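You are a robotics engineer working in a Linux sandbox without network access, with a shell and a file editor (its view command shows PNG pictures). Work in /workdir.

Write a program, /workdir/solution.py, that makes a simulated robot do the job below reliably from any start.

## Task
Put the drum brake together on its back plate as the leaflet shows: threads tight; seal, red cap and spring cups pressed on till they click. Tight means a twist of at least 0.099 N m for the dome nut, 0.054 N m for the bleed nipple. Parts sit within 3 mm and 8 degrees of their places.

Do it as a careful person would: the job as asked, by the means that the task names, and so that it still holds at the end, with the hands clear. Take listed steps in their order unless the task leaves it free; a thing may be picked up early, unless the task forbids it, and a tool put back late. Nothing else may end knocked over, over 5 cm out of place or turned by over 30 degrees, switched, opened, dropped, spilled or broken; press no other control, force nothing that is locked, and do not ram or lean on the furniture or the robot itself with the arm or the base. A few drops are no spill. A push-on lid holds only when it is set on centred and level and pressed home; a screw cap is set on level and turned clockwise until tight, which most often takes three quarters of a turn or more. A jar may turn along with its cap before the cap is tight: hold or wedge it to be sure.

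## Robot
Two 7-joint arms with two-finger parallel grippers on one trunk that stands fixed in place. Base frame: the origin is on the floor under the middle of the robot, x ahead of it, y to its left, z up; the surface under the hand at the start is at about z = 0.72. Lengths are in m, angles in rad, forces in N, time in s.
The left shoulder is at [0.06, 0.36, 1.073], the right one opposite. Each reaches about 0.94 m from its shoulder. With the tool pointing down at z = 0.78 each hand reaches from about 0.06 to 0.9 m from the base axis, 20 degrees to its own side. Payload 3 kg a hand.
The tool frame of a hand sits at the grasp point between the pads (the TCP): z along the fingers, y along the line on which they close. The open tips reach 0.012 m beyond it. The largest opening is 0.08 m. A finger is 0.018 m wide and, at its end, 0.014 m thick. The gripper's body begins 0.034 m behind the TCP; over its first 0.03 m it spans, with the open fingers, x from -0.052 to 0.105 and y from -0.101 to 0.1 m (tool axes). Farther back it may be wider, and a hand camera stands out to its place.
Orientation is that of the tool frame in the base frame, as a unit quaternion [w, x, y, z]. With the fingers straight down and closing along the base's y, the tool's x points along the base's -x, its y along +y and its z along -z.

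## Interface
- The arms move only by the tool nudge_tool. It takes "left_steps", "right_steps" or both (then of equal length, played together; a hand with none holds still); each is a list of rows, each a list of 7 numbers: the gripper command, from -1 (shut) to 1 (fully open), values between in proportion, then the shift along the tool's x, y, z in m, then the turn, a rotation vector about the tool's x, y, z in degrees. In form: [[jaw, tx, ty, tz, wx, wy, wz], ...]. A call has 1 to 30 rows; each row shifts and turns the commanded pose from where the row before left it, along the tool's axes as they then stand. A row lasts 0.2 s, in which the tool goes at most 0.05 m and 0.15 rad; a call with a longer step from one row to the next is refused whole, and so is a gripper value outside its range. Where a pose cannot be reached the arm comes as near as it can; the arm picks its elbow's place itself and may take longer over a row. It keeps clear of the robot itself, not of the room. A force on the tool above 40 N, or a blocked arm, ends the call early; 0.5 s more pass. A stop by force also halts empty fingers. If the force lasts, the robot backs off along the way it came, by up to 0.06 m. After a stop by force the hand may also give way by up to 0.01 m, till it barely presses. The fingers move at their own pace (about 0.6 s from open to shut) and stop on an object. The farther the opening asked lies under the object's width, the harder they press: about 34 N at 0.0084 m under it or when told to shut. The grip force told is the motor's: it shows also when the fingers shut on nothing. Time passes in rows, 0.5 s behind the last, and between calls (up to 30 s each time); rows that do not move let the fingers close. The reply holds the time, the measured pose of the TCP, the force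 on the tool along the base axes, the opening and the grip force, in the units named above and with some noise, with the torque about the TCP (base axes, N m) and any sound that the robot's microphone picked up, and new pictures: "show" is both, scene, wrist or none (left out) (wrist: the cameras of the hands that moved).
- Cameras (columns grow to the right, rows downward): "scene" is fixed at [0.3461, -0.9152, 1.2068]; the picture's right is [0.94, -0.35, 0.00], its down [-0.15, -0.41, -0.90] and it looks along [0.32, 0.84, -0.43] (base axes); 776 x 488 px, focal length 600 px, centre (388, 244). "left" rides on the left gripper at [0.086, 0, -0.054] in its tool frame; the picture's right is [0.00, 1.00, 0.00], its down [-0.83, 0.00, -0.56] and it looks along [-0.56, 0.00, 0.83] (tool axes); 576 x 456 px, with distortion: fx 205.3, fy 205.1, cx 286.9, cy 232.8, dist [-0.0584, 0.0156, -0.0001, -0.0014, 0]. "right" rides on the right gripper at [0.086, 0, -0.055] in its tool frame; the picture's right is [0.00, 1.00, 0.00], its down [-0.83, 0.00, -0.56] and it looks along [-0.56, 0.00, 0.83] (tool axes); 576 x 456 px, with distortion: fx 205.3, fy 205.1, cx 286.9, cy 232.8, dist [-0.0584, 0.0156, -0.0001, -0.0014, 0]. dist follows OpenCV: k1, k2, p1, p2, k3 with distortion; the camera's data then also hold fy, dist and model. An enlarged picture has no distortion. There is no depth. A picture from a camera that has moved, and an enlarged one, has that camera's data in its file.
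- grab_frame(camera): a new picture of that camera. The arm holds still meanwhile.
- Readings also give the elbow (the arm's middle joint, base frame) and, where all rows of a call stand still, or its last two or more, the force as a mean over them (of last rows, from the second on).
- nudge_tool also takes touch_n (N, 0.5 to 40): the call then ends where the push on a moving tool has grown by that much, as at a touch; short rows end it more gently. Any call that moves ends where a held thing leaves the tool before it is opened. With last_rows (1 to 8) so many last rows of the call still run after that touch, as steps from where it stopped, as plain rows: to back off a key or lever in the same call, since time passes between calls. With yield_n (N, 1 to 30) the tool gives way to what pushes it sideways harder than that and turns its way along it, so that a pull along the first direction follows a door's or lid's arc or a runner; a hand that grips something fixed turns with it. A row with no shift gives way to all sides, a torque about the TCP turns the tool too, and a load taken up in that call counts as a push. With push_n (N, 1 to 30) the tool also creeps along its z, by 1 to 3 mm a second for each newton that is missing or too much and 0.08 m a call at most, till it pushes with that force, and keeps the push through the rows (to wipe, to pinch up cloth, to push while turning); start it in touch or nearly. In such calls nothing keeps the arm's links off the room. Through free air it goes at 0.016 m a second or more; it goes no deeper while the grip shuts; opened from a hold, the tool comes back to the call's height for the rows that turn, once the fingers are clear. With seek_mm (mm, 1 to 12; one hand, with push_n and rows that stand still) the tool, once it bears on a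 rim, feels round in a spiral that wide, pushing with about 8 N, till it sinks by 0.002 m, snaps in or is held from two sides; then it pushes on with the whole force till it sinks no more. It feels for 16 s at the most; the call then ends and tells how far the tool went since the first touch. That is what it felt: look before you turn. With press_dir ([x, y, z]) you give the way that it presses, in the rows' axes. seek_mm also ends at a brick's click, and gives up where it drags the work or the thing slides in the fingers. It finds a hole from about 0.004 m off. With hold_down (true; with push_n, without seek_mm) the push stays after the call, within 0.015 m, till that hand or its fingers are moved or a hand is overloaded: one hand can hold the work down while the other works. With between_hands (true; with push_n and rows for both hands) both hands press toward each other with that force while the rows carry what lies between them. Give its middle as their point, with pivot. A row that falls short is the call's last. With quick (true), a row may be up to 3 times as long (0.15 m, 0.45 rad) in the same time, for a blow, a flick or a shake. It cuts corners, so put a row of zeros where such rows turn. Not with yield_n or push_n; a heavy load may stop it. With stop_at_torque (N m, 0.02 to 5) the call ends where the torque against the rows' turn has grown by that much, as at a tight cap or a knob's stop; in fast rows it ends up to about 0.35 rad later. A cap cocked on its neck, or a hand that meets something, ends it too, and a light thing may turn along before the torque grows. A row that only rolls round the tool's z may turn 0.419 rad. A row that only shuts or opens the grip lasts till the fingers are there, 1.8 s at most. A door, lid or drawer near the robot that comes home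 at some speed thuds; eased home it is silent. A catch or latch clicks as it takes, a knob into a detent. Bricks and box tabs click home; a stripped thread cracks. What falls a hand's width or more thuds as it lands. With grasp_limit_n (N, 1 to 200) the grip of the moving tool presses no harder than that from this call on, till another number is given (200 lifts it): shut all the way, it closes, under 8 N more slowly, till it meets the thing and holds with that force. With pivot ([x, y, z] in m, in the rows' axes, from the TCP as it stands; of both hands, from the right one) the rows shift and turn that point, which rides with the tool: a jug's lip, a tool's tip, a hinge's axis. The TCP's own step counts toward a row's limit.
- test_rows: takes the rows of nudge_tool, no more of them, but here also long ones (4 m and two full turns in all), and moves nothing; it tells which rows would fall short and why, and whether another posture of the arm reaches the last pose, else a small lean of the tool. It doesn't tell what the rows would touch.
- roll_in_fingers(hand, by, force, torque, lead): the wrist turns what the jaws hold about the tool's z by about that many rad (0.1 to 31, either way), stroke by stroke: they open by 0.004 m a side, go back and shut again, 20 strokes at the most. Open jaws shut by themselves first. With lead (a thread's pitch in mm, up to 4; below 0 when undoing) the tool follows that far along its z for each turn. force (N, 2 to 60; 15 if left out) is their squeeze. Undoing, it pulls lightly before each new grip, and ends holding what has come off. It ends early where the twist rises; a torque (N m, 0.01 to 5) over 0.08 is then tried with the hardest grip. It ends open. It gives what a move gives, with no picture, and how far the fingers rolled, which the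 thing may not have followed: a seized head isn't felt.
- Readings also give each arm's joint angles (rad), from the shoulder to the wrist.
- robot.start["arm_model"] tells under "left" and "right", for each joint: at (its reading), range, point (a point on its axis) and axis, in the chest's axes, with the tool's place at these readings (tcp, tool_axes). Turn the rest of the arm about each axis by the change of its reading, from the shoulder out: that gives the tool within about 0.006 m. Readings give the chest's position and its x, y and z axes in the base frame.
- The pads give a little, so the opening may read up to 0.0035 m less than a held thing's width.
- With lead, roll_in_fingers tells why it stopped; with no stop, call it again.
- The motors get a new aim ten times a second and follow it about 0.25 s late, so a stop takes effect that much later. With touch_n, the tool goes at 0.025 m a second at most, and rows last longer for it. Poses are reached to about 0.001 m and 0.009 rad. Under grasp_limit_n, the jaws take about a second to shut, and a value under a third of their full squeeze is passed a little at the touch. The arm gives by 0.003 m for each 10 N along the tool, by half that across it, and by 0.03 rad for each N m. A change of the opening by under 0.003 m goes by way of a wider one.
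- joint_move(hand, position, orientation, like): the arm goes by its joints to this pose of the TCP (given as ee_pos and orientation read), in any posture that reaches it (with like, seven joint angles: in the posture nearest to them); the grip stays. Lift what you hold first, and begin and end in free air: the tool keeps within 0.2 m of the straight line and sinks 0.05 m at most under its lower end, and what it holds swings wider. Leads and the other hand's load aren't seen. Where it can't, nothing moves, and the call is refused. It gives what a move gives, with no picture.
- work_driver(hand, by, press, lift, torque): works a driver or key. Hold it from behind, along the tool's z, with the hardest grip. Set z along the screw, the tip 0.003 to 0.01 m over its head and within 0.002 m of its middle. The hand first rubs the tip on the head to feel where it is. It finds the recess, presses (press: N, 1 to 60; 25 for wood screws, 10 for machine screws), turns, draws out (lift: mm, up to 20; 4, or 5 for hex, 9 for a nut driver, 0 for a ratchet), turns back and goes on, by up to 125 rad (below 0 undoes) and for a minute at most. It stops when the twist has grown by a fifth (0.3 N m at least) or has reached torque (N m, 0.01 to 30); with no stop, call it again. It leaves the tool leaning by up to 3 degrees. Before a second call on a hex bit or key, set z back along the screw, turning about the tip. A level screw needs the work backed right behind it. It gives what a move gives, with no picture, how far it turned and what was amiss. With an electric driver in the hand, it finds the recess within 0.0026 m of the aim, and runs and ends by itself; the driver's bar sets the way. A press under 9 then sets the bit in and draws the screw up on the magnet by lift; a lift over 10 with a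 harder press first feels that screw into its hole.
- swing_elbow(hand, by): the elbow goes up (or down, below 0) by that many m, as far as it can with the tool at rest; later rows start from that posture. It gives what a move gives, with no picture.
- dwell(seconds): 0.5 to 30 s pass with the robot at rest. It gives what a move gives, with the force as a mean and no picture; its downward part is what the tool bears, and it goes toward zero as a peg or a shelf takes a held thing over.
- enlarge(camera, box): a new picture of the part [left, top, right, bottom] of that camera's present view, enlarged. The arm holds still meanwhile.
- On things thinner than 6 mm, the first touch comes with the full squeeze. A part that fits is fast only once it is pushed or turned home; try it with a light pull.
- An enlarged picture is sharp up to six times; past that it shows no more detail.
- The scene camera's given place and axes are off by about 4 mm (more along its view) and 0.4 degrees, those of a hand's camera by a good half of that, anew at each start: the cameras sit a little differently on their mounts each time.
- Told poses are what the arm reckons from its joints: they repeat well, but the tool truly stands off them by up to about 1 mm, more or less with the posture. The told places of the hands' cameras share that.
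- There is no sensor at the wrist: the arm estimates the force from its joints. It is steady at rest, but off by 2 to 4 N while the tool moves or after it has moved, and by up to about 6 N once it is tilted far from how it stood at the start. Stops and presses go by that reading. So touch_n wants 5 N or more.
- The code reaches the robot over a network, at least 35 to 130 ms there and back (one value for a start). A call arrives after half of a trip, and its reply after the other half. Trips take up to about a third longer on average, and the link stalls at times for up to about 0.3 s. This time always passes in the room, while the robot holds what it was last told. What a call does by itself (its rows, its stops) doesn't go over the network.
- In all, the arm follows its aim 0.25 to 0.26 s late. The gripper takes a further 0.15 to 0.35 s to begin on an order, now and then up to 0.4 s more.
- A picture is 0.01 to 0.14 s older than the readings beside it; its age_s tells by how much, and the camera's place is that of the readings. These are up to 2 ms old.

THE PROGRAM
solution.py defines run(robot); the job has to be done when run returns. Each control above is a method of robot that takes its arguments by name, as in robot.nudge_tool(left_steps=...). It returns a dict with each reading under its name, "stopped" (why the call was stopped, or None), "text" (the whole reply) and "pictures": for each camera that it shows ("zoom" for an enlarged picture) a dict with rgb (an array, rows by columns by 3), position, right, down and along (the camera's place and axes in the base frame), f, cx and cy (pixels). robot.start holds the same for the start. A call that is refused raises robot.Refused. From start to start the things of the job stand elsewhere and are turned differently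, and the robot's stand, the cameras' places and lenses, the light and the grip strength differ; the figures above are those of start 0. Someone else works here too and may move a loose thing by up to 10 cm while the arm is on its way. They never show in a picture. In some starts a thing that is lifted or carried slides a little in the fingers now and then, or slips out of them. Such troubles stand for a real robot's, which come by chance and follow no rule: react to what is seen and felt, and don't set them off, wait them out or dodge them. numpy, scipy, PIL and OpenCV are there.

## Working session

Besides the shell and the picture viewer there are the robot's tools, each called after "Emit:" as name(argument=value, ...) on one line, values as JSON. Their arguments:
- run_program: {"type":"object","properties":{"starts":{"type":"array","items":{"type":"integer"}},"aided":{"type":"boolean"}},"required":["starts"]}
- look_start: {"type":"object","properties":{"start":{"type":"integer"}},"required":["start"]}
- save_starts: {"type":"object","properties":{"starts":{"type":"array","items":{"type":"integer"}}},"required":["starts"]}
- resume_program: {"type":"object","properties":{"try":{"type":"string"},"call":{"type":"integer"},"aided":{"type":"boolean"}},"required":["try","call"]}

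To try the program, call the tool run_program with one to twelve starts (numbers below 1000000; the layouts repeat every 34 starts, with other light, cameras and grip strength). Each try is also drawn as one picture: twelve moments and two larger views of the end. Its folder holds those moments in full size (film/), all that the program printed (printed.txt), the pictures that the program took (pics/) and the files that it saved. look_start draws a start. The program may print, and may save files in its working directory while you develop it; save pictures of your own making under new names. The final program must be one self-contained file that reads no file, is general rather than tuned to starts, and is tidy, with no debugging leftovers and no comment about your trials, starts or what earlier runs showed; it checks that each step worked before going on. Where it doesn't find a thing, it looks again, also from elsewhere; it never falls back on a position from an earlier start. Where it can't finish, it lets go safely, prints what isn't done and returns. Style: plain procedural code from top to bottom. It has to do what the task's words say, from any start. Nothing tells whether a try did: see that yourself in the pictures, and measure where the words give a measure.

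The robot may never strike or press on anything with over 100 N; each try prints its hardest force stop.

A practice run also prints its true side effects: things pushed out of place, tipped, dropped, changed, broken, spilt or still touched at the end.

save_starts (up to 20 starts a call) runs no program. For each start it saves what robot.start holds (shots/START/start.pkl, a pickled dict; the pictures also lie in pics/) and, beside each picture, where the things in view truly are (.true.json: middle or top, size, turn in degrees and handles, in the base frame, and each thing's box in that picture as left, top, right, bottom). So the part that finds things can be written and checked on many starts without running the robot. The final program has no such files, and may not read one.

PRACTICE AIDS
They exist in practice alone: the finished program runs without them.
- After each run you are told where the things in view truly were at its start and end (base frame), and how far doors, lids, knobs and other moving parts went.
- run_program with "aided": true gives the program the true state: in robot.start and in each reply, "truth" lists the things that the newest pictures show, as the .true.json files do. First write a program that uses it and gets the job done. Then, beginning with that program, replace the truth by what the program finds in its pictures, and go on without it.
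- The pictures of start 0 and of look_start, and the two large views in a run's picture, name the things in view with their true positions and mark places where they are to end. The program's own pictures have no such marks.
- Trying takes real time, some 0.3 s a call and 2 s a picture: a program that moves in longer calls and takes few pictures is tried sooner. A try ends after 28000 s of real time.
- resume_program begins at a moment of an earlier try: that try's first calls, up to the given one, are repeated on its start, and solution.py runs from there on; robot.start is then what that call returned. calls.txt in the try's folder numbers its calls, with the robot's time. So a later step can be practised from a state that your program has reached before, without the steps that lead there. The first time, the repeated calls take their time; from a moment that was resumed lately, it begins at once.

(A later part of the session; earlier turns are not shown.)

```bash
cd /workdir/dev; cat src/b_models.py src/e_plan.py
```

```text
# ---------------------------------------------------------------- the parts

TABLE = 720.0
DOWN = turn(y=180)
TIP = 12.0
STUDS = [(-21, -63), (21, -63)]
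PINS = [(-66, 0), (66, 0)]
BOARD_TOP, PLATE_FLOOR, PLATE_RADIUS = 9.0, 21.0, 98.0

PLATE = shape([
    turned([(20, 0), (20, 17.2)], sides=8),
    turned([(97.9, 17.2), (97.9, 26.8), (94, 26.8), (94, 17.2)], sides=36),
    slab(circle(96, sides=36), 17.2, PLATE_FLOOR, [circle(3.5, (x, 64)) for x in (-12, 12)]),
    turned([(30, 21), (30, 30.1), (29.1, 31), (22.9, 31), (22, 30.1), (22, 25.6), (12, 25.6), (12, 21)], sides=32),
    *[turned([(2.4, 21), (2.4, 57.3), (1.7, 58)], shift(*pin), 16) for pin in PINS],
    *[turned([(7.9, 21), (7.9, 33.6), (4.8, 33.6), (4.8, 40), (4, 41), (4, 47), (3.2, 47.8)], shift(*stud))
      for stud in STUDS]], 1.0)

SPRING_BOARD = shape([
    block(-124, 124, -89, 89, 0, BOARD_TOP), block(57, 101, 49, 71, 9, 19), block(-11, 1, 53.5, 65.5, 9, 19),
    block(59, 107, -2, 6, 9, 19),
    *[turned([(3.3, 9), (3.3, 14)], shift(x, y), 12) for x in (-93, -31) for y in (0, -59)],
    *[turned([(4.5, 9), (4.5, 15)], shift(x, -59), 12) for x in (31, 93)]], 2.0)

SHOE_BOARD = shape([block(-139, 139, -94.5, 94.5, 0, BOARD_TOP),
                    *[block(99, 117, y - 9, y + 9, 9, 23, [circle(3.4, (108, y))]) for y in (-52, 52)]], 2.0)

SEAL = shape([turned([(20.9, -6), (21.7, -5.2), (21.7, 5.2), (20.9, 6), (18.7, 6), (17.9, 5.2), (17.9, 0.6),
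                      (12.9, 0.5), (12.9, -5.3), (13.2, -6)], sides=32)], 0.8)

BARREL_END = [(12.9, 21.7), (11.9, 21.7), (11.9, 26), (7.9, 31), (5, 31), (5, 34)]
CYLINDER = shape([
    turned([(r, -z) for r, z in BARREL_END[::-1]] + BARREL_END, shift(z=3) @ turn(y=90)),
    turned([(8, 3), (8, 21.2), (7.2, 22), (4.1, 22), (3.3, 21.2), (3.3, 8)]),
    block(-19.6, 19.6, -10.8, 10.8, -13.7, -2),
    *[turned([(2, -22), (2.8, -21.2), (2.8, -13.7)], shift(x), 16) for x in (-12, 12)]], 0.7)

NIPPLE = shape([turned([(2.4, -11.5), (3, -10.9), (3, -5.8)]), slab(circle(6.95, sides=6), -5.8, 1.6),
                turned([(5.8, 1), (5.8, 2.5), (3.5, 2.5), (3.5, 10.5), (2.5, 11.5)])], 0.35)

CAP = shape([turned([(0.1, 4), (3.65, 4), (3.65, -6.65), (4, -7), (6.05, -7), (6.4, -6.65), (6.4, 5), (4.1, 7)])], 0.35)

NUT = shape([slab(circle(8.15, sides=6), -8.5, 0.8),
             turned([(6.8, 0.4), (6.8, 1.9), (6.27, 1.9), (5.55, 4.8), (3.2, 7), (0.2, 8.5)])], 0.35)

SPRING = shape([turned([*arc(0.92, -90, 0, 5, (5.64, -6)), *arc(0.92, 0, 180, 9, (5.64, 6)),
                        *arc(0.92, 180, 270, 5, (5.64, -6))])], 0.35)

CUP = shape([turned([(8.65, -4), (9, -3.65), (9, 3.65), (8.65, 4), (7.9, 4), (7.55, 3.65), (7.55, -1.8),
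                     (3.3, -1.8), (2.7, -2.4), (2.7, -4)])], 0.4)

LINK = shape([slab([*arc(9.85, -90, 0, 6, (22.85, -1.05)), *arc(9.85, 0, 90, 6, (22.85, 1.05)),
                    *arc(5.2, 90, 180, 6, (-27.45, 5.7)), *arc(5.2, 180, 270, 6, (-27.45, -5.7))],
                   -1.9, 1.9, [circle(5.68, (x, 0)) for x in (-21, 21)])], 0.6)

SHOE_HUB = shift(-46, 3)
SHOE = shape([
    slab([(41.5, -67.5), (23.9, -76.3), (12.3, -73.9), (7.5, -63.1), (12.3, -54.2), (35, -38.8), (49.8, -16.1),
          (50.7, 13), (36.1, 38.2), (36.2, 70.4), *arc(80, 54.8, -48.1, 14)],
         -2, 2, [circle(5.75, STUDS[1]), circle(3.43, PINS[1]), circle(3.43, (52.1, 34.1))], SHOE_HUB),
    slab([*arc(79.43, -48.1, 54.8, 20), *arc(81.05, 54.8, -48.1, 20)], -14.75, 14.75, at=SHOE_HUB),
    slab([*arc(81.05, -46, 52.7, 20), *arc(84.97, 52.7, -46, 20)], -14.6, 14.6, at=SHOE_HUB)], 1.0)

STRUT = shape([turned([(5, -43.7), (5, 43.7)], turn(y=90)), turned([(9.8, -2.05), (9.8, 2.05)], turn(y=90)),
               *[block(41.3, 60, -5.8, 5.8, -4.8, -1.7, at=turn(z=end)) for end in (0, 180)],
               *[turned([(2.2, -13), (2.9, -12.3), (2.9, -4.8)], shift(x), 16) for x in (-52.1, 52.1)]], 0.7)


def finger_solids(at):
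    """One finger, with the face of its pad at y = 0."""
    side = [(8.8, -5.5), *arc(4.4, 0, 90, 5, (4.4, 7.5)), *arc(4.4, 90, 180, 5, (-4.4, 7.5)), (-8.8, -5.5)]
    shank = [(7.62, 0), (15.47, 0), (25.43, -17), (17.7, -17)]
    return [slab(side, -9.37, 0, at=at @ turn(x=90)), slab(side, -14.26, -9.37, at=at @ turn(x=90)),
            *[slab(shank, low, high, at=at @ shift(8.8 * s, 0, -5.7) @ turn(y=-4.5 * s) @ turn(z=90) @ turn(x=90))
              for s, low, high in ((1, -12, 0), (-1, 0, 12))]]


FINGER = shape(finger_solids(np.eye(4)), 0.8)
OPEN_FINGERS = shape([solid for side in (0, 180) for solid in finger_solids(turn(z=side) @ shift(y=39.85))], 0.4)

# The hand behind the fingertips, with some room around it: x, y and z ranges in the tool frame.
HAND_BOXES = np.array([(-26, 26, -106, 106, -62, -30), (-36, 36, -108, 108, -110, -62),
                       (-56, -30, -30, 30, -105, -56), (78, 98, -18, 18, -70, -43), (70, 112, -18, 18, -95, -56),
                       (-65, 85, -65, 65, -260, -95)], float).reshape(-1, 3, 2)
BOX_CORNERS = np.array([corner for box in HAND_BOXES for corner in product(*box)])
TIP_CORNERS = np.array([(x, y, z) for x, z in ((4.4, 12), (7.5, 10.6), (8.8, 7.5)) for y in (0, 14.3)])


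def pinch(x=0.0, y=0.0, z=0.0, yaw=0.0):
    """A place to grip from above; the jaws close along y once it is turned by the yaw."""
    return shift(x, y, z) @ turn(z=yaw) @ DOWN


def grasps(place, width, bites, asides=(0,), cost=0.0, gives=3.5):
    """Poses of the tool in a part's frame, at every lean about the line on which the jaws close.

    bites: how far the tips reach past the place. asides: how far it may lie off the middle of the pads.
    gives: by how much the opening may fall below the width while the part is held.
    """
    return [SimpleNamespace(pose=place @ turn(y=lean) @ shift(aside, 0, bite - TIP), width=width, least=width - gives,
                            cost=cost + rank + abs(aside) / 4)
            for lean in range(-180, 180, 10) for rank, bite in enumerate(bites) for aside in asides]


def small_grasps(heights, widths, bites, end_to_end):
    """Grasps across a small round or six-sided part, and by its two ends for when it lies."""
    across = [grasps(pinch(z=height, yaw=30 * corners), width, bites, (0, -2.5, 2.5), rank + 2 * corners)
              for rank, height in enumerate(heights) for corners, width in enumerate(widths)]
    return sum(across, grasps(turn(x=90), end_to_end, [2], cost=4))


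def shoe_grasps():
    """Grasps across the lining, and across the web for when the shoe stands on its lining."""
    lining = [grasps(SHOE_HUB @ turn(z=angle) @ turn(x=side) @ pinch(82.2, 0, 9, yaw), 5.6, [5.5], cost=cost)
              for angle, cost in ((-14, 0.2), (-24, 0.6), (14, 1), (-39, 5), (32, 5), (46, 6))
              for side in (0, 180) for yaw in (90, 270)]
    web = [grasps(SHOE_HUB @ shift(*spot) @ turn(x=side), 4, [4], cost=6)
           for spot in ((20, -63), (41, 50), (38, -43)) for side in (90, 270)]
    return sum(lining + web, [])


def spins(count):
    return [turn(z=angle) for angle in np.arange(count) * 360 / count]


def new_kind(name, body, tint, twins, grasps=(), seats=(), entry=0, onto=None, socket=None, click=False, torque=None,
             pitch=None, rests=(np.eye(4),), dark=False):
    """What is known about a kind of thing.

    tint, dark: its colour. twins: turns that leave it the same. seats: its places in the plate's frame.
    entry: how far above the seat it meets its mate. onto, socket: the part that it goes into, if not the plate,
    and where. click, torque, pitch: how it is made fast. rests: the ways in which it lies, the handiest first.
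    """
    return SimpleNamespace(**locals(), stencils={})


GREY, WOOD, TRAY_BLUE = (-0.018, -0.033), (0.06, 0.08), (-0.1, -0.13)
ROUND = spins(24)
ENDS_AND_SIDE = [turn(x=roll) for roll in (0, 90, 180)]

BACK_PLATE = new_kind("back plate", PLATE, GREY, spins(1),
                      [grasp for spin in ROUND for grasp in grasps(spin @ pinch(z=26), 60, [3])])
BOARDS = [new_kind("spring board", SPRING_BOARD, WOOD, spins(1)), new_kind("shoe board", SHOE_BOARD, WOOD, spins(1))]

# The parts, in the order of the leaflet.
STEPS = [
    new_kind("hub seal", SEAL, (0.3, 0.045), ROUND,
             grasps(pinch(0, 19.2, 4.6), 4.8, [3]) + grasps(pinch(), 42, [2.5, 1], (0, -2.5, 2.5), 14, gives=26)
             + grasps(shift(y=16) @ turn(x=90), 12, [2], cost=14, gives=9),
             seats=[shift(z=32.3)], entry=4.8, click=True, rests=ENDS_AND_SIDE),
    new_kind("wheel cylinder", CYLINDER, GREY, spins(2),
             grasps(pinch(z=3), 26, [7, 4]) + grasps(pinch(z=3, yaw=90), 68, [6, 3], cost=3),
             seats=[shift(0, 64, 35.5)], entry=8.3, rests=[turn(x=roll) for roll in (0, 83)], dark=True),
    new_kind("bleed nipple", NIPPLE, (0.01, 0.005), spins(6), small_grasps([-1.5, 0.5], [12, 13.9], [2.8, 1.5], 23),
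             seats=[shift(0, 64, 64.1)], entry=4.9, onto=CYLINDER, socket=(0, 0, 22), torque=0.054, pitch=0.7,
             rests=ENDS_AND_SIDE[:2], dark=True),
    new_kind("dust cap", CAP, (0.48, 0), ROUND, small_grasps([0, 2.5], [12.8], [5, 3.5, 2], 14),
             seats=[shift(0, 64, 73.5)], entry=9, onto=CYLINDER, socket=(0, 0, 22), click=True, rests=ENDS_AND_SIDE),
    new_kind("brake shoe", SHOE, GREY, spins(1), shoe_grasps(),
             seats=[shift(z=36.4) @ turn(y=side) @ inverse(SHOE_HUB) for side in (0, 180)], entry=24.2,
             rests=[turn(y=roll) for roll in (0, 90, 180)]),
    new_kind("anchor link", LINK, GREY, [np.eye(4), turn(x=180)],
             grasps(pinch(), 22, [4, 1.2, 0.5]) + grasps(pinch(yaw=180), 22, [4, 1.2, 0.5]),
             seats=[shift(0, -63, 40.5)], entry=10),
    new_kind("dome nut", NUT, (0.08, 0.2), spins(6), small_grasps([-3.5, -1], [14, 16.3], [3.5, 2], 17),
             seats=[shift(*stud, 50.8) for stud in STUDS], entry=6.1, torque=0.099, pitch=1.0, rests=ENDS_AND_SIDE[:2]),
    new_kind("adjuster strut", STRUT, (0.06, 0.19), spins(2), grasps(pinch(yaw=90), 4, [-5.5]),
             seats=[shift(0, 34.1, 43.2)], entry=8.2, onto=SHOE, socket=carry(SHOE_HUB, (52.1, 34.1, 0)),
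             rests=[turn(x=roll) for roll in (0, 50, 100, 140, 180)]),
    new_kind("steady spring", SPRING, (-0.09, -0.27), [spin @ turn(y=end) for spin in ROUND for end in (0, 180)],
             small_grasps([1, 3.5], [13], [4, 2.3], 14),
             seats=[shift(*pin, 45.4) for pin in PINS], entry=19.6, rests=ENDS_AND_SIDE[:2]),
    new_kind("spring cup", CUP, GREY, ROUND, small_grasps([0], [18], [3, 1.8], 8),
             seats=[shift(*pin, 56) for pin in PINS], entry=6, click=True, rests=ENDS_AND_SIDE)]

# The order in which things are looked for: the large and plain ones first, as they explain away false leads.
SEARCH_ORDER = [BACK_PLATE, *BOARDS, *(STEPS[index] for index in (4, 5, 7, 1, 0, 8, 3, 9, 6, 2))]

# ---------------------------------------------------------------- choosing grips

SHUT_HAND = hand_corners(0)
TIGHTEST = 0.7


def loose(job, kind):
    return [thing for thing in job.things if thing.kind is kind and thing.seat is None]


def others(job, but=None):
    """The things that are known to lie on the table or the plate."""
    held = job.held and job.held.thing
    return [thing for thing in job.things if not (thing is but or thing is held or thing.missing)]


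def clouds(job, but=None):
    return [carry(thing.pose, thing.body["cloud"]) for thing in others(job, but)]


def obstacles(job, point, but):
    """Points on everything that a hand at this point could touch."""
    points = np.concatenate([np.empty((0, 3)), *clouds(job, but)])
    away = np.linalg.norm(points[:, :2] - point[:2], axis=1)
    return points[(away < 220) & (points[:, 2] > max(TABLE + 2, point[2] - 60))]


def gap(values, low, high):
    return np.maximum(np.maximum(low - values, values - high), 0)


def clearance(pose, points, shut, wide):
    """How near the hand comes to the points and the table while its jaws move between two openings."""
    corners = carry(pose, hand_corners(wide))[:, 2]
    local = carry(inverse(pose), points[points[:, 2] > corners.min() - 6])
    local[:, 1] = abs(local[:, 1])
    tips = local[(abs(local[:, 0]) < 16) & (local[:, 2] > -36)]
    x, y, z = tips.T
    pads = np.hypot(gap(np.hypot(gap(x, -4.4, 4.4), gap(z, -1.1, 7.6)), 0, 4.4), gap(y, shut / 2, wide / 2 + 14.3))
    nearest = min(pads.min(initial=6), corners.min() - TABLE)
    shanks = np.array([((-9.5, 9.5), (shut / 2 + inner, wide / 2 + outer), span)
                       for inner, outer, span in ((7.6, 20.5, (-14, -5.5)), (12.5, 27, (-30, -14)))])
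    for near, boxes in (tips, shanks), (local[local[:, 2] < -24], HAND_BOXES):
        if nearest < 0.3:
            break
        gaps = gap(near[:, None], boxes[:, :, 0], boxes[:, :, 1])
        nearest = min(nearest, np.sqrt(np.sum(gaps ** 2, 2).min(initial=36)))
    return nearest


def room(pose, points, shut, wide):
    """The clearance at the pose and, for a leaning hand, on its way straight down to there."""
    nearest = clearance(pose, points, shut, wide)
    if pose[2, 2] > -0.995 and nearest > 0.3:
        passed = points[np.linalg.norm(points[:, :2] - pose[:2, 3], axis=1) < wide / 2 + 25]
        swept = np.concatenate([passed - depth * UP for depth in range(5, 26, 5)])
        nearest = min(nearest, clearance(pose, swept, wide, wide))
    return nearest


def strain(hand, poses, spare):
    """How awkward poses are for the arm; infinite where they are out of reach or on the table."""
    reserve = slack(hand, poses) - spare
    _, lean, twist = attitude(hand, poses)
    lowest = poses[..., 2, 3] + (poses[..., 2, :3] @ SHUT_HAND.T).min(-1)
    possible = (poses[..., 2, 2] < -0.46) & (abs(poses[..., 2, 1]) < 0.69) & (abs(twist) < 165)
    cost = abs(lean) @ (1 / 4, 1 / 10, 0) + (twist / 110) ** 4 + abs(twist) / 200 + np.maximum(0, 50 - reserve) / 25
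    return np.where(possible & (reserve > 0) & (lowest > TABLE + 1), cost, np.inf)


def shunned(job, hand, pose):
    """A cost for poses like those that went wrong before."""
    steps = [(step_between(pose, failure.pose), 6 if failure.hand == hand else 3) for failure in job.failures]
    return sum(cost for step, cost in steps if length(step[:3]) < 20 and length(step[3:]) < 20)


def cramped(space):
    return max(0, 4 - space) * 0.6 + 4 * max(0, 1.2 - space) if space > TIGHTEST else np.inf


def landing(job, hold, goals, spare):
    """The best of these poses for the held thing, with its cost."""
    poses = np.array(goals) @ inverse(hold.place)
    strains = strain(hold.hand, poses, spare)
    points = np.empty((0, 3)) if hold.thing is job.plate else obstacles(job, goals[0][:3, 3], hold.thing)
    least, best = np.inf, None
    for index in np.argsort(strains):
        if strains[index] >= least:
            break
        cost = strains[index] + cramped(room(poses[index], points, hold.width, hold.width + 6))
        cost += shunned(job, hold.hand, poses[index])
        if cost < least:
            least, best = cost, goals[index]
    return least, best


def reachable_grasps(kind, start, goals, spare, hands):
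    """Grasps that an arm reaches at the start and at a goal, each with the least that it can cost, cheapest first."""
    places = np.array([grasp.pose for grasp in kind.grasps])
    options = []
    for hand in hands:
        picks = strain(hand, start @ np.array(kind.twins)[:, None] @ places, 8) + [grasp.cost for grasp in kind.grasps]
        usable = np.flatnonzero(picks.min(0) < np.inf)
        for index, put in zip(usable, strain(hand, np.array(goals)[:, None] @ places[usable], spare).min(0)):
            options += [(pick + put, pick, hand, kind.grasps[index], twin)
                        for pick, twin in zip(picks[:, index], kind.twins) if pick + put < np.inf]
    return sorted(options, key=lambda option: option[0])


def easiest_opening(hold, points, own):
    """How wide to open the jaws on the way to a hold, between these points and those of the thing, after its cost."""
    options = [(np.inf, 0)]
    for margin, cost in (4.5, 3), (7, 1), (12, 0):
        wide = min(hold.width + margin, 80)
        cost += cramped(room(hold.pose, points, hold.width, wide))
        if cost == np.inf or clearance(hold.pose, own, hold.width + 4, wide) < 0.3:
            break
        if room(hold.pose, own, wide, wide) > 0.3:
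            options.append((cost, wide))
    return min(options)


def best_hold(job, thing, start, goals, spare=25, hands=HANDS, suits=lambda pose: True):
    """The hold that takes the thing from the start to one of the goals most easily, and its cost."""
    points, own = obstacles(job, start[:3, 3], thing), carry(start, thing.body["cloud"])
    least, best, landings = np.inf, None, {}
    for bound, pick, hand, grasp, twin in reachable_grasps(thing.kind, start, goals, spare, hands):
        if bound >= least:
            break
        hold = SimpleNamespace(hand=hand, thing=thing, twin=twin, width=grasp.width, least=grasp.least,
                               pose=start @ twin @ grasp.pose, place=inverse(grasp.pose))
        known = landings.get((hand, id(grasp)), bound - pick)
        if pick + known >= least or not suits(hold.pose):
            continue
        squeeze, hold.wide = easiest_opening(hold, points, own)
        if pick + known + squeeze < least:
            if (hand, id(grasp)) not in landings:
                landings[hand, id(grasp)] = landing(job, hold, goals, spare)[0]
            cost = pick + squeeze + shunned(job, hand, hold.pose) + landings[hand, id(grasp)]
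            if cost < least:
                least, best = cost, hold
    return least, best
```

```bash
cd /workdir/dev; cat src/f_watch.py; cat exp.py 2>/dev/null | head -80; ls
```

```text
# ---------------------------------------------------------------- checking where things are

SURE = 0.4


def top_of(thing):
    return carry(thing.pose, thing.body["cloud"])[:, 2].max()


def lowered(body, pose, floor=TABLE):
    return shift(z=floor - carry(pose, body["points"])[:, 2].min()) @ pose


def nearest_rest(kind, pose):
    """The index of the way of resting that is nearest to the pose, and which way is then up in the part."""
    ups = [(index, rest[2, :3] @ twin[:3, :3]) for index, rest in enumerate(kind.rests) for twin in kind.twins]
    return max(ups, key=lambda up: pose[2, :3] @ up[1])


def at_rest(kind, pose):
    up = pose[:3, :3] @ nearest_rest(kind, pose)[1]
    return nudged(pose, np.r_[0, 0, 0, unit(np.cross(up, UP)) * angle_between(up, UP)])


def settled(kind, pose):
    """The pose, set right on the table or on a board if it is as good as resting there."""
    if np.radians(length(step_between(pose, at_rest(kind, pose))[3:])) * kind.body["radius"] < 1:
        pose = at_rest(kind, pose)
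    floors = [lowered(kind.body, pose, floor) for floor in (TABLE, TABLE + BOARD_TOP)]
    return next((resting for resting in floors if abs(resting[2, 3] - pose[2, 3]) < 2), pose)


def screens_for(job, thing, pose):
    """The other things that may hide a part of the thing in this pose."""
    return [(other.body, other.pose) for other in job.things
            if other is not thing and not other.missing and other.kind.grasps
            and length(other.pose[:3, 3] - pose[:3, 3]) < other.body["radius"] + thing.body["radius"] + 30]


def refit(job, thing, views, give, families):
    """Fits the thing from its believed pose and from the likeliest of each family of other poses."""
    screens = screens_for(job, thing, thing.pose)
    starts = [pose for family in families for pose in likeliest(thing.body, family, views, 0.7, 2, screens)]
    fits = [fit(thing.body, pose, views, give, 1.5, screens) for pose in (thing.pose, *starts)]
    return max(fits, key=lambda found: found[1])


def grid(reach, pitch):
    steps = np.arange(-reach, reach + 0.01, pitch)
    return [(a, b) for a in steps for b in steps]


def trial_spins(thing):
    """Turns about its own axis that make the thing look different."""
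    count = len(thing.kind.twins)
    return [0] if count > 6 else [-20, 0, 20] if count == 6 else [-3, 0, 3]


def sight(job, hand, thing, within=6):
    """Looks at a resting thing from close by and corrects its pose; tells whether it is there."""
    view = look(job, hand, thing.pose[:3, 3], 2 * (thing.body["radius"] + within) + 10)
    thing.pose = settled(thing.kind, thing.pose)
    tilt = 0.3 if abs(thing.pose[2, :3]).max() > 0.9999 else 3
    families = [[shift(x, y) @ thing.pose @ turn(z=spin) for x, y in grid(within, 1)] for spin in trial_spins(thing)]
    pose, met = refit(job, thing, [view], [3, 3, 0.6, tilt, tilt, 6], families)
    if met > SURE:
        thing.pose = pose
    return met > SURE


def sight_held(job, view):
    """Corrects the pose of the held thing in the fingers; tells whether it is there.

    A thing slides along the fingers, and the camera judges the depth of a small one poorly, so a shift across them
    needs good evidence.
    """
    held = job.held
    thing, here = held.thing, tool(job, held.hand)
    thing.pose = here @ held.gripped
    axes, large = np.kron(np.eye(2), here[:3, :3]), thing.body["radius"] > 30
    fits = []
    for across, give in ([0], 0.1), (np.arange(-4, 4.1, 0.8), 1.5):
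        families = [[here @ shift(x, 0, z) @ held.gripped @ turn(z=spin) for x in across for z in np.arange(-3, 9, 0.6)]
                    for spin in (trial_spins(thing) if len(thing.kind.twins) == 6 else [0])]
        spread = [give, 0.5, 0.7, 0.7, 4, 0.7] if large else [give, 0.5, 0.7, 2, 4, 4]
        fits.append(refit(job, thing, [view], axes @ np.diag(np.square(spread)) @ axes.T, families))
    (along, met_along), (free, met_free) = fits
    trusted = met_free > met_along + (0 if large else 0.1) or length(step_between(along, free)[:3]) < 1.2
    pose, met = (free, met_free) if trusted else (along, met_along)
    if met > SURE:
        thing.pose, held.place = pose, inverse(here) @ pose
    return met > SURE


def move_plate(job, pose):
    job.plate.pose = pose
    for thing in job.things:
        if thing.seat is not None:
            thing.pose = pose @ thing.seat


def look_plate(job, hand):
    return look(job, hand, carry(job.plate.pose, (0, 0, 30)), 210)


def sight_plate(job, views, within=4):
    """Corrects the pose of the plate and of all that is on it; tells whether it is there."""
    if job.held:
        job.held.thing.pose = tool(job, job.held.hand) @ job.held.place
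    family = [shift(x, y) @ job.plate.pose for x, y in grid(within, 1)]
    pose, met = refit(job, job.plate, views, [3, 3, 1, 0.3, 0.3, 3], [family])
    if met > SURE:
        move_plate(job, pose)
    return met > SURE


def sight_seated(job, thing, views):
    pose, met = refit(job, thing, views, [1, 1, 0.3, 0.5, 0.5, 1.5], [])
    if met > SURE:
        thing.pose, thing.seat = pose, inverse(job.plate.pose) @ pose
    return met > SURE


def mates(job, kind):
    return [thing for thing in job.things if thing.seat is not None and thing.body is kind.onto]


def seat_pose(job, kind, seat):
    """Where the seat is, given the play of the parts that it lies in."""
    pose = job.plate.pose @ seat
    sockets = np.array([carry(mate.pose, kind.socket) for mate in mates(job, kind)])
    if len(sockets) == 2:
        pose = pose @ turn(z=(bearing(sockets[0] - sockets[1]) - bearing(pose[:3, 0]) + 90) % 180 - 90)
    if len(sockets):
        pose[:2, 3] = sockets.mean(0)[:2]
    return pose


def on_seat(job, thing, seat, height):
    """Whether the thing is in line with its seat, and all of it less than this height above its place there."""
    goals = seat_pose(job, thing.kind, seat) @ np.array(thing.kind.twins)
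    goal = min(goals, key=lambda goal: length(step_between(goal, thing.pose)[3:]))
    step, rise = step_between(goal, thing.pose), carry(thing.pose - goal, thing.body["points"])[:, 2].max()
    askew = length(step[3:5] if len(thing.kind.twins) > 2 else step[3:])
    return length(step[:2]) < 2.6 and step[2] > -3 and rise < height + 0.5 and askew < 7


def check_seat(job, thing, seat, height):
    """Draws the hand back and makes sure that the thing is on its seat."""
    hand, on_plate = job.busy, inverse(job.plate.pose) @ thing.pose
    ascend(job, hand, 25)
    views = [look(job, hand, thing.pose[:3, 3], 2 * thing.body["radius"] + 20), look_plate(job, hand)]
    if not sight_plate(job, views):
        thing.missing = True
        lose(job.plate)
    poses = [pose @ turn(z=spin) for pose in (thing.pose, job.plate.pose @ on_plate) for spin in trial_spins(thing)]
    if thing.body is STRUT:
        poses += [shift(z=2) @ pose @ turn(y=slope) for pose in poses[3:] for slope in (-4.5, 4.5)]
    families = [[shift(x, y) @ pose for x, y in grid(3, 1)] for pose in poses]
    thing.pose, met = refit(job, thing, views[:1], [1.5, 1.5, 0.6, 2, 2, 6], families)
    if met < SURE or not on_seat(job, thing, seat, height):
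        raise Setback(f"the {thing.kind.name} is not on its seat")

def _tr(job,name,near):
    r=order(job,'grab_frame',camera=job.busy); t=[t for t in r['truth'] if t['name']==name]
    if not t: return None
    t=min(t,key=lambda t:length(np.multiply(t['centre'],1000)-near)); return np.multiply(t['centre'],1000).round(1)
def _drag(job,th,label,width,jaw_dir,way_dir,force,dist=24,pace=1.5):
    """jaw_dir, way_dir: degrees from the part's axis"""
    hand='right'; axis=bearing(th.pose[:3,2]) if abs(th.pose[2,2])<.5 else bearing(th.pose[:3,0])
    way=turn(z=axis+way_dir)[:3,0]*dist
    sgn=1 if way[:2]@(np.array([470,-150])-th.pose[:2,3])>0 else -1; way*=sgn
    top=np.r_[th.pose[:2,3],top_of(th)]
    P=min((posed(top+TIP*UP,axis+jaw_dir+90+k) for k in (0,180)),key=lambda p:abs(attitude(hand,p)[2]))
    set_jaws(job,hand,width); travel(job,hand,shift(z=9)@P); home_in(job,hand,shift(z=2)@P); descend(job,hand,6,.7,5)
    down=(-tool(job,hand)[2,:3]).tolist(); z0=tool(job,hand)[2,3]
    glide(job,hand,shift(*way)@tool(job,hand),pace,push_n=force,press_dir=down); z1=tool(job,hand)[2,3]; F=job.now[hand+'_force']
    ascend(job,hand,8,1); ascend(job,hand,40); set_jaws(job,hand,60)
    before=th.pose[:3,3].copy(); t=_tr(job,th.kind.name,before+way/2)
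    print('DRAG',th.kind.name,label,'way',way.round(),'moved',None if t is None else (t-before).round(),'z',round(z0,1),round(z1,1),F)
    if t is not None: th.pose=shift(*(t-before)[:2])@th.pose
    sure,pose=examine(job,th,[th.pose],UP,0); th.pose=settled(th.kind,pose)
def _run(robot):
    name,call='027_start52',152; _n[0]=call
    S=_pk.load(open(f'/workdir/runs/{name}/st{int(call):04d}.pkl','rb')); K={k.name:k for k in SEARCH_ORDER}
    things=[SimpleNamespace(kind=K[n],body=K[n].body,pose=p,seat=s,missing=m) for n,p,s,m in S['things']]
    job=SimpleNamespace(robot=robot,now=dict(robot.start),jaw=S['jaw'],busy=S['busy'],held=None,camera=S['camera'],white=S['white'],things=things,plate=things[0],failures=[],clicked=False)
    robot.start['pictures']={h:_pk.load(open(f'/workdir/shots/18/start.pkl','rb'))['pictures'][h] for h in HANDS}
    sp=loose(job,K['steady spring'])[1]; nut=loose(job,K['dome nut'])[1]
    _drag(job,sp,'shut, jaws and way across',0,90,90,4)
    _drag(job,sp,'straddle, way across',7,90,90,4)
    _drag(job,sp,'shut, jaws along, way across',0,0,90,4)
    _drag(job,sp,'shut, jaws and way along',0,0,0,4)
    _drag(job,sp,'straddle, way along',7,90,0,4)
    _drag(job,nut,'shut, jaws across, way along',0,90,0,4)
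    _drag(job,nut,'shut, jaws and way across',0,90,90,4)
    _drag(job,nut,'shut, jaws along, way across',0,0,90,7)
B.pkl
D.pkl
F.pkl
__pycache__
aided.py
bd.py
bs.py
build.py
bx.py
d0.txt
d1.txt
dl.py
dry.py
dv.py
ed.py
eps.py
exp.py
f0.txt
h0.txt
h1.txt
hard_new.txt
hard_old.txt
hook.py
kin.py
lc.sh
lg.sh
lint.py
m.png
m2.png
m3.png
md.py
mkb.py
mont.py
mounts.pkl
off.py
p2.sh
pl.py
res.py
s2.py
scenes0.png
scenes12.png
scenes16.png
scenes4.png
scenes8.png
sh.py
src
src_018
src_021
src_022
src_024
src_027
st1.py
st2.py
st3.py
st4.py
surv.py
sv_old.txt
t1.py
t10.py
t11.py
t12.py
t13.py
t14.py
t15.py
t16.py
t17.py
t18.py
t19.py
t2.py
t20.py
t21.py
t22.py
t23.py
t3.py
t30.py
t31.py
t32.py
t33.py
t34.py
t35.py
t36.py
t37.py
t38.py
t39.py
t4.py
t40.py
t41.py
t42.py
t5.py
t50.py
t50.txt
t51.py
t52.py
t53.py
t54.py
t6.py
t7.py
t8.py
t9.py
tq.py
tr.py
vl.py
vx.py
```

```bash
cd /workdir/dev; cat src/g_find.py
```

```text
# ---------------------------------------------------------------- finding things

NADIR = turn(x=180)
OVERVIEWS = [(640, 330), (640, -300), (640, 0)]
TILES = [(x, y) for row, y in enumerate((0, -210, -420, 220, 440)) for x in (430, 620, 810)[::(-1) ** row]]
OUTSKIRTS = [(x, side * y) for side in (1, -1)
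             for x, y in ((810, 640), (620, 640), (430, 640), (250, 520), (250, 310), (250, 100))]
CERTAIN, LIKELY, HOPELESS = 0.5, 0.43, 0.25
FREELY = [3, 3, 3, 8, 8, 8]
MAP_SIZE = 690
DIRECTIONS = circle(1, sides=8).astype(np.float32)
STENCIL_RADIUS, STENCIL_REACH = 18, 26

# The table and the plate: the height of each floor, and that at which things on it are mapped.
STOREYS = [(TABLE, TABLE + 15), (TABLE + PLATE_FLOOR, TABLE + 43)]


def likeness(rgb, tint):
    """How well each pixel has this tint."""
    colour = cv2.GaussianBlur(rgb.astype(np.float32), (0, 0), 0.8) + 4
    tints = -np.diff(colour, axis=2) / colour.sum(2, keepdims=True)
    return np.exp(-0.5 * np.sum(np.square(tints - np.float32(tint)), 2) / (0.04 + 0.2 * length(tint)) ** 2)


def balanced(job, view):
    return cv2.convertScaleAbs(view["rgb"] / job.white[view["hand"]])


def plan_view(eye, point, scale, size):
    """A blank view straight down from the eye, with the point in its middle and that many pixels to a mm there."""
    canvas = np.zeros((size, size), np.uint8)
    view = dict(pose=shift(*eye) @ NADIR, f=(eye[2] - point[2]) * scale, centre=0, image=canvas)
    view["centre"] = (size - 1) / 2 - project(view, point)[0]
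    return view


def redrawn(picture, view, plan):
    """A picture of one view as another from the same place would show it."""
    old, new = (np.c_[np.eye(3, 2) * each["f"], [*each["centre"], 1]] @ each["pose"][:3, :3].T for each in (view, plan))
    return cv2.warpPerspective(picture, new @ inverse(old), plan["image"].shape, borderMode=cv2.BORDER_REPLICATE)


def known_edges(job, plan):
    """The edges of the things that are known already, as vectors of twice their angle."""
    field = np.zeros((*plan["image"].shape, 2), np.float32)
    for thing in others(job):
        seen, _ = edges_in_view(thing.body, thing.pose, plan, most=2500)
        pixels, normals, _ = edge_pixels(thing.body, thing.pose, plan, seen)
        for pixel, vector in zip(pixels.round().astype(int).tolist(), doubled(normals).tolist()):
            cv2.circle(field, pixel, 3, vector, -1)
    return field


def shrunk(picture, size):
    return cv2.resize(picture, (size, size), interpolation=cv2.INTER_AREA)


def padded(layer, size):
    return np.pad(cv2.GaussianBlur(shrunk(layer.astype(np.float32), size), (0, 0), 0.6), STENCIL_REACH)


def map_layers(job, kind, chart, level):
    """A map at the scale of the kind's stencils: its unexplained edges in each direction, its colour and the tray."""
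    plan = plan_view(chart.view["pose"][:3, 3], np.r_[chart.middle, level], MAP_SIZE / 2 / chart.reach, MAP_SIZE)
    rgb = redrawn(balanced(job, chart.view), chart.view, plan)
    size = int(round(2 * chart.reach * STENCIL_RADIUS / kind.body["radius"]))
    fine = min(3 * size, MAP_SIZE)
    small, known = shrunk(rgb, fine), shrunk(known_edges(job, plan), fine)
    field = edge_field(developed(small), 0.5, 0.4)
    strength = np.linalg.norm(field, axis=2, keepdims=True) + 1e-6
    novelty = 1 - 0.85 * np.maximum(np.sum(field * known, 2, keepdims=True) / strength, 0) ** 2
    edges = (novelty * strength * np.maximum(field @ DIRECTIONS.T / strength, 0) ** 2).astype(np.float32)
    edges = cv2.dilate(edges, np.ones((int(2 * fine / size) | 1,) * 2))
    edges -= 0.5 * edges.mean(2, keepdims=True)
    shade = np.log(rgb.mean(2) + 8)
    look_alike = likeness(rgb, kind.tint)
    if kind.dark:
        look_alike *= np.clip(0.3 + 0.7 * (np.median(shade) - shade), 0, 1.2)
    tray = cv2.blur(np.float32(likeness(rgb, TRAY_BLUE) > 0.65), (91, 91)) > 0.25
    shown = padded(redrawn(np.pad(np.ones_like(chart.view["rgb"][6:, 6:, 0]), 3), chart.view, plan), size)
    layers = (padded(layer, size) for layer in (*edges.transpose(2, 0, 1), look_alike, tray))
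    return np.array([layer * shown + np.average(layer, weights=shown) * (1 - shown) for layer in layers])


def lying_poses(kind, askew):
    """All the ways in which a thing may lie, as far as they look different, each after a handicap for being unusual.

    askew: a large part may also lean on something.
    """
    large = kind.body["radius"] > 30
    tilts = [(0, 0)]
    if askew and large and kind.seats:
        tilts += [*circle(24, sides=6), *circle(48, sides=10), *circle(76, sides=12)]
    ways, seen, twins = [], np.empty((0, 9)), np.array(kind.twins)
    for tilt, (index, rest), yaw in product(tilts, enumerate(kind.rests), range(0, 360, 10 if large else 15)):
        pose, leans = turn(z=yaw) @ turn(*tilt) @ rest, any(tilt)
        if (seen @ pose[:3, :3].ravel()).max(initial=0) < (2.95 if leans else 2.98):
            ways.append((0.04 * (index > 0) + 0.04 * leans, pose))
            seen = np.r_[seen, (pose @ twins)[:, :3, :3].reshape(-1, 9)]
    return ways


def few(rows, count):
    return np.int8(rows[np.linspace(0, len(rows) - 1, min(count, len(rows))).astype(int)])


def stencil(body, pose, eye):
    """Where the body's edges, its area and its surroundings lie in the layers of a map, seen from this offset."""
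    view = plan_view(eye, np.zeros(3), STENCIL_RADIUS / body["radius"], 2 * STENCIL_REACH + 1)
    canvas = view["image"]
    seen, _ = edges_in_view(body, pose, view, most=300)
    pixels, normals, _ = edge_pixels(body, pose, view, seen)
    edges = np.c_[np.argmax(doubled(normals) @ DIRECTIONS.T, 1), np.round(pixels[:, ::-1])].astype(int)
    edges = edges[np.sort(np.unique(edges // (2, 3, 3), axis=0, return_index=True)[1])]
    cloud = project(view, carry(pose, body["cloud"]))[0]
    canvas[tuple(np.round(cloud[in_picture(view, cloud, 0), ::-1].T).astype(int))] = 1
    away = cv2.distanceTransform(1 - cv2.morphologyEx(canvas, cv2.MORPH_CLOSE, np.ones((4, 4))), cv2.DIST_L2, 3)
    area, around = (np.insert(np.argwhere(mask), 0, len(DIRECTIONS), 1) for mask in (away == 0, abs(away - 3) < 1))
    return few(edges, 60), few(area, 23), few(around, 23), few(area + (1, 0, 0), 13)


def leads_in(job, kind, chart, floor, level, ways):
    """The best matches in each cell of a map, for a thing that lies on this floor in one of these ways."""
    scale, eye = STENCIL_RADIUS / kind.body["radius"], chart.view["pose"][:3, 3]
    layers, leads = map_layers(job, kind, chart, level), []
    pitch = 0.6 * chart.reach / (2 if kind.body["radius"] < 30 else 1)
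    windows = np.lib.stride_tricks.sliding_window_view(layers, (int(pitch * scale) + 1,) * 2, (1, 2))
    for cell in grid(0.6 * chart.reach - pitch / 2, pitch):
        offset = tuple(np.round((eye - (*chart.middle + cell, level)) / 35) * 35)
        stencils = kind.stencils.setdefault(offset, [])
        stencils += [stencil(kind.body, pose, offset) for _, pose in ways[len(stencils):]]
        column, row = np.round((chart.reach + np.multiply(cell, (1, -1)) - pitch / 2) * scale).astype(int)
        found = []
        for (handicap, pose), parts in zip(ways, stencils):
            edges, area, around, tray = (windows[tuple((part + (0, row, column)).T)].mean(0) for part in parts)
            colour = 0.2 * np.minimum(area, 1) + 0.25 * np.minimum(area - around, 0.7)
            _, score, _, peak = cv2.minMaxLoc(edges + colour - 0.7 * np.maximum(tray - 0.4, 0))
            spot = np.r_[chart.middle + ((np.add(peak, (column, row)) + 0.5) / scale - chart.reach) * (1, -1), level]
            if floor == TABLE or length(spot[:2] - job.plate.pose[:2, 3]) < PLATE_RADIUS + 10:
                found.append(SimpleNamespace(score=score - handicap, pose=shift(*spot) @ pose, ray=spot - eye,
                                             floor=floor, view=chart.view))
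        leads += sorted(found, key=lambda lead: -lead.score)[:80]
    return leads


def grounded(body, pose, ray, floor):
    """The pose, moved along a line of sight till the body lies on the floor."""
    return shift(*ray / ray[2] * (lowered(body, pose, floor)[2, 3] - pose[2, 3])) @ pose


def is_known(job, kind, lead):
    """Whether the lead is in line with a thing of its kind that has been found already."""
    eye = lead.view["pose"][:3, 3]
    sight_line = unit(lead.pose[:3, 3] - eye)
    return any(length(np.cross(known.pose[:3, 3] - eye, sight_line)) < min(0.6 * kind.body["radius"], 15)
               for known in others(job) if known.kind is kind)


def shortlist(job, kind, charts, askew):
    """Groups of leads, one for each place where the thing may be, the likeliest first.

    askew: the thing may have come to rest anyhow, also on the plate.
    """
    radius, ways, leads, groups = kind.body["radius"], lying_poses(kind, askew), [], []
    for chart in charts:
        on_plate = askew and kind.seats and length(chart.middle - job.plate.pose[:2, 3]) < 190
        for floor, level in STOREYS[:2 if on_plate else 1]:
            leads += [lead for lead in leads_in(job, kind, chart, floor, level, ways) if not is_known(job, kind, lead)]
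    leads.sort(key=lambda lead: -lead.score)
    spots, unused = np.array([lead.pose[:2, 3] for lead in leads]), np.ones(len(leads), bool)
    tumbled = askew and kind.seats and radius > 30
    give = [6, 6, 20, 15, 15, 10] if tumbled else [3, 3, 8, 5, 5, 8]
    while unused.any() and len(groups) < (40 if radius < 30 else 12):
        near = np.flatnonzero(unused & (np.linalg.norm(spots - spots[unused.argmax()], axis=1) < 4 + 0.4 * radius))
        unused[near] = False
        group = [leads[index] for index in near[:24]]
        for lead in group if tumbled else group[:4]:
            start = grounded(kind.body, lead.pose, lead.ray, lead.floor + 4)
            lead.pose, met = fit(kind.body, start, [lead.view], give, 1 + radius / 15)
            lead.score += met * (2 if tumbled else 1) * (not is_known(job, kind, lead))
        groups.append(sorted(group, key=lambda lead: -lead.score))
    return sorted(groups, key=lambda group: -group[0].score)


def view_of(job, hand, point, height, back, heading, size):
    """Looks down on a point from that high and that far back, tipped toward the robot as far as the reach needs."""
    outward = turn(z=bearing(from_shoulder(hand, shift(*point))))
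    upright = turn(z=heading) @ posed((-back, 0, height), 0)
    poses = [shift(*point) @ outward @ turn(y=-tip) @ inverse(outward) @ upright for tip in range(0, 50, 5)]
    pose = next((pose for pose in poses if slack(hand, pose) > 12), poses[-1])
    travel(job, hand, raised(job, hand, pose, safe_height(job)))
    return look(job, hand, np.array(point, float), size)


def scan(job, spots, swing, wide):
    """Maps of the table round these spots; wide ones are for the plate and the boards."""
    height, back, size, reach = (430, 165, 540, 380) if wide else (245, 74, 280, 230)
    charts = []
    for spot in spots:
        hand = "left" if spot[1] > 0 else "right"
        view = view_of(job, hand, (*spot, TABLE), height, back, -swing * SIDE[hand], size)
        colour = np.median(view["rgb"], (0, 1))
        job.white.setdefault(hand, colour / colour.mean())
        charts.append(SimpleNamespace(middle=np.array(spot), reach=reach, view=view))
    return charts


def scattered(poses, count, reach, tilt, rise=(0, 0, 0)):
    """Poses strewn round the given ones, and up to `rise` away from them."""
    dice = np.random.default_rng(count)
    tries = np.array(poses)[np.arange(count) % len(poses)]
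    tries[:, :3, :3] = Rotation.from_rotvec(np.radians(dice.normal(0, tilt, (count, 3)))).as_matrix() @ tries[:, :3, :3]
    tries[:, :3, 3] += dice.normal(0, reach, (count, 3)) + dice.random((count, 1)) ** 2 * rise
    tries[count // 2] = poses[0]
    return tries


def close_fits(job, thing, starts, views, blur, reach, tilt, rise=(0, 0, 0)):
    """Searches round the starting poses from coarse to fine; returns the best few poses."""
    body, swarms, poses = thing.body, [], []
    for start in starts:
        tries = scattered([start], 700, reach, tilt, rise)
        scores = agreement(body, tries, views, blur)
        swarms.append((scores.max(), tries[np.argsort(-scores)[:12]]))
    for _, swarm in sorted(swarms, key=lambda scored: -scored[0])[:8]:
        for share in 0.6, 0.35, 0.2:
            tries = scattered(swarm, 400, np.multiply(reach, share), np.multiply(tilt, share))
            swarm = likeliest(body, tries, views, blur * share, 10)
        give = FREELY if thing.kind.seats else [3, 3, 1, 0.3, 0.3, 5]
        poses.append(fit(body, swarm[0], views, give, 0.5 + blur / 2, screens_for(job, thing, swarm[0]))[0])
    return poses


def turnabouts(kind, pose):
    """Other ways in which a part might lie at about the same place."""
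    if len(kind.twins) <= 2:
        return [pose @ turn(x=angle) for angle in range(0, 360, 20)]
    ends = [pose @ shift(z=z) @ turn(x=angle) for z in (-7, 0, 7) for angle in (0, 180)]
    return ends + [shift(*pose[:3, 3]) @ turn(z=yaw) @ turn(x=tilt) @ turn(z=spin)
                   for tilt, pitch in ((0, 360), (45, 45), (90, 30), (135, 90), (180, 360))
                   for yaw in range(0, 360, pitch) for spin in ((0, 30) if len(kind.twins) == 6 else (0,))]


def turned_fits(thing, pose, views):
    """The best few poses that come of turning the thing about."""
    blur = 0.8 + thing.body["radius"] / 100
    starts = [likeliest(thing.body, scattered([start], 500, 2.8, 1), views, blur, 1)[0]
              for start in turnabouts(thing.kind, pose)]
    fits = [fit(thing.body, start, views, FREELY, 2 * blur - 0.3) for start in starts]
    return [pose for pose, _ in sorted(fits, key=lambda found: -found[1])[:6]]


def has_room(job, thing, pose):
    """Whether the thing could lie like that, above the table and outside everything else."""
    core = carry(pose, 0.8 * thing.body["cloud"])
    for other in others(job, thing):
        if other.kind is thing.kind and length(other.pose[:3, 3] - pose[:3, 3]) < 10:
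            return False
        if inside(other.body, carry(inverse(other.pose), core)).mean() > 0.3:
            return False
    return core[:, 2].min() > TABLE - 2


def tint_share(job, thing, pose, view):
    pixels = project(view, carry(pose, 0.85 * thing.body["cloud"]))[0]
    column, row = np.round(pixels[in_picture(view, pixels)]).astype(int).T
    return likeness(balanced(job, view), thing.kind.tint)[row, column].sum() / (len(row) + 1)


def sureness(job, thing, pose, views):
    """How well the pictures bear out the pose, by edges and by colour, with some allowance for what may be hidden."""
    whole, bare = (fit(thing.body, pose, views, [0.01] * 6, 0.3, screens)[1]
                   for screens in ((), screens_for(job, thing, pose)))
    tint = np.mean([tint_share(job, thing, pose, view) for view in views])
    return has_room(job, thing, pose) * (min(bare, 1.4 * whole) + 0.2 * (min(tint, 0.7) - 0.6) - max(0.35 - tint, 0))


def evidence(body, sure, pose, views):
    """The length of edge that is met beyond chance; it tells which end of a round part is up."""
    return (sure - 0.33) * sum(len(edges_in_view(body, pose, view, most=3000)[0]) for view in views)


def best_fit(job, thing, starts, ray, views):
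    """How surely the thing is near these poses or their line of sight, and its pose.

    It is tried at rest on each floor first, then raised and tilted, then turned about.
    """
    kind, body, blur = thing.kind, thing.body, 0.7 + thing.body["radius"] / 25

    def best(poses):
        return max(((sureness(job, thing, pose, views), pose) for pose in poses), key=lambda found: found[0])

    floors = TABLE + np.array([0, BOARD_TOP, PLATE_FLOOR] if kind.seats else [0])
    resting = [grounded(body, at_rest(kind, start), ray, floor) for start in starts[:12] for floor in floors]
    sharpness = 0.6 if kind.seats else 1
    sure, pose = best(close_fits(job, thing, resting, views, sharpness * blur, (1.5 * blur, 1.5 * blur, 0), (0, 0, 5)))
    if sure < 0.64 and kind.seats:
        direct = [fit(body, start, views, [3, 3, 6, 8, 8, 8], blur)[0] for start in starts[:3]]
        lifted = close_fits(job, thing, starts, views, blur, (2 * blur, 2 * blur, blur), (7, 7, 5), 45 * ray / ray[2])
        sure, pose = best([pose, *direct, *lifted])
    if 0.15 < sure < 0.64 and any(abs(rest[2, 2]) < 0.9 for rest in kind.rests):
        sure, pose = best([pose, *turned_fits(thing, pose, views)])
    if sure > HOPELESS and len(kind.twins) == len(ROUND):
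        flipped = best(fit(body, pose @ turn(x=180) @ shift(z=z), views, FREELY, 1.3)[0] for z in (-2, 0, 2))
        return max((sure, pose), flipped, key=lambda found: evidence(body, *found, views))
    return sure, pose


def examine(job, thing, starts, ray, swing):
    """Looks at a place closely from two sides; returns how surely the thing is there, and its pose."""
    radius, point = thing.body["radius"], starts[0][:3, 3] + 8 * ray / ray[2]
    reach = {hand: from_shoulder(hand, shift(*point))[:2] for hand in HANDS}
    hand = min(HANDS, key=lambda hand: max(length(reach[hand]), 700) - 20 * (hand == job.busy))
    outward = bearing(reach[hand]) - swing * SIDE[hand]
    set_jaws(job, hand, 80)
    views = [view_of(job, hand, point, 65 + radius, 0, outward + side, 2 * radius + 55) for side in (-40, 40)]
    return best_fit(job, thing, starts, ray, views)


def fallen(job, thing):
    """Poses straight under where the thing last was, from the highest thing that could stop its fall to the table."""
    lowest = carry(thing.pose, thing.body["points"])[:, 2].min()
    points = np.concatenate([np.empty((0, 3)), *clouds(job, thing)])
    near = np.linalg.norm(points[:, :2] - thing.pose[:2, 3], axis=1) < thing.body["radius"]
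    highest = points[near & (points[:, 2] < lowest + 1), 2].max(initial=TABLE)
    return [lowered(thing.body, thing.pose, floor) for floor in np.arange(highest, TABLE - 3, -6)]


def sightings(job, thing, charts):
    """Examines ever more places: where the thing last was or what the maps show, then in new maps from other sides."""
    wide, body, empty = not thing.kind.seats, thing.body, []
    everywhere = OVERVIEWS if wide else TILES
    passes = [([], 0, 5), (everywhere, 50, 9), ([] if wide else OUTSKIRTS, 0, 3), (everywhere, -30, 12)]
    if not charts:
        spots = np.clip(thing.pose[:2, 3] + np.r_[[(0, 0)], circle(120, sides=4)], (250, -640), (830, 640))
        yield examine(job, thing, fallen(job, thing), UP, 0)
        passes[:1] = (spots[:1], 0, 3), (spots[1:], 45, 4), (everywhere, 0, 6)
    for spots, swing, count in passes:
        charts += scan(job, spots, swing, wide)
        for group in shortlist(job, thing.kind, charts, len(spots) > 0):
            place = group[0].pose[:2, 3]
            if count and all(length(place - other) > 4 + 0.4 * body["radius"] for other in empty):
                resting = [grounded(body, lead.pose, lead.ray, lead.floor) for lead in group]
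                sure, pose = examine(job, thing, [lead.pose for lead in group[:3]] + resting, group[0].ray, swing)
                yield sure, pose
                count -= 1
                if sure < HOPELESS:
                    empty.append(place)
        if spots is everywhere:
            empty = []


def find(job, thing, charts):
    """Looks for a thing till it is surely seen, or else takes its likeliest place; tells whether there was one."""
    surest, pose = LIKELY, None
    for sure, place in sightings(job, thing, charts):
        if sure > surest:
            surest, pose = sure, place
        if surest > CERTAIN:
            break
    if pose is not None:
        thing.pose, thing.missing = settled(thing.kind, pose), False
        if thing is job.plate:
            move_plate(job, thing.pose)
    return pose is not None


def survey(job):
    """Finds everything that has not been found yet."""
    overviews, tiles = scan(job, OVERVIEWS, 0, True), scan(job, TILES, 0, False)
    for thing in job.things:
        if thing.missing and not find(job, thing, tiles if thing.kind.seats else overviews):
            lose(thing, "is nowhere to be seen")
```

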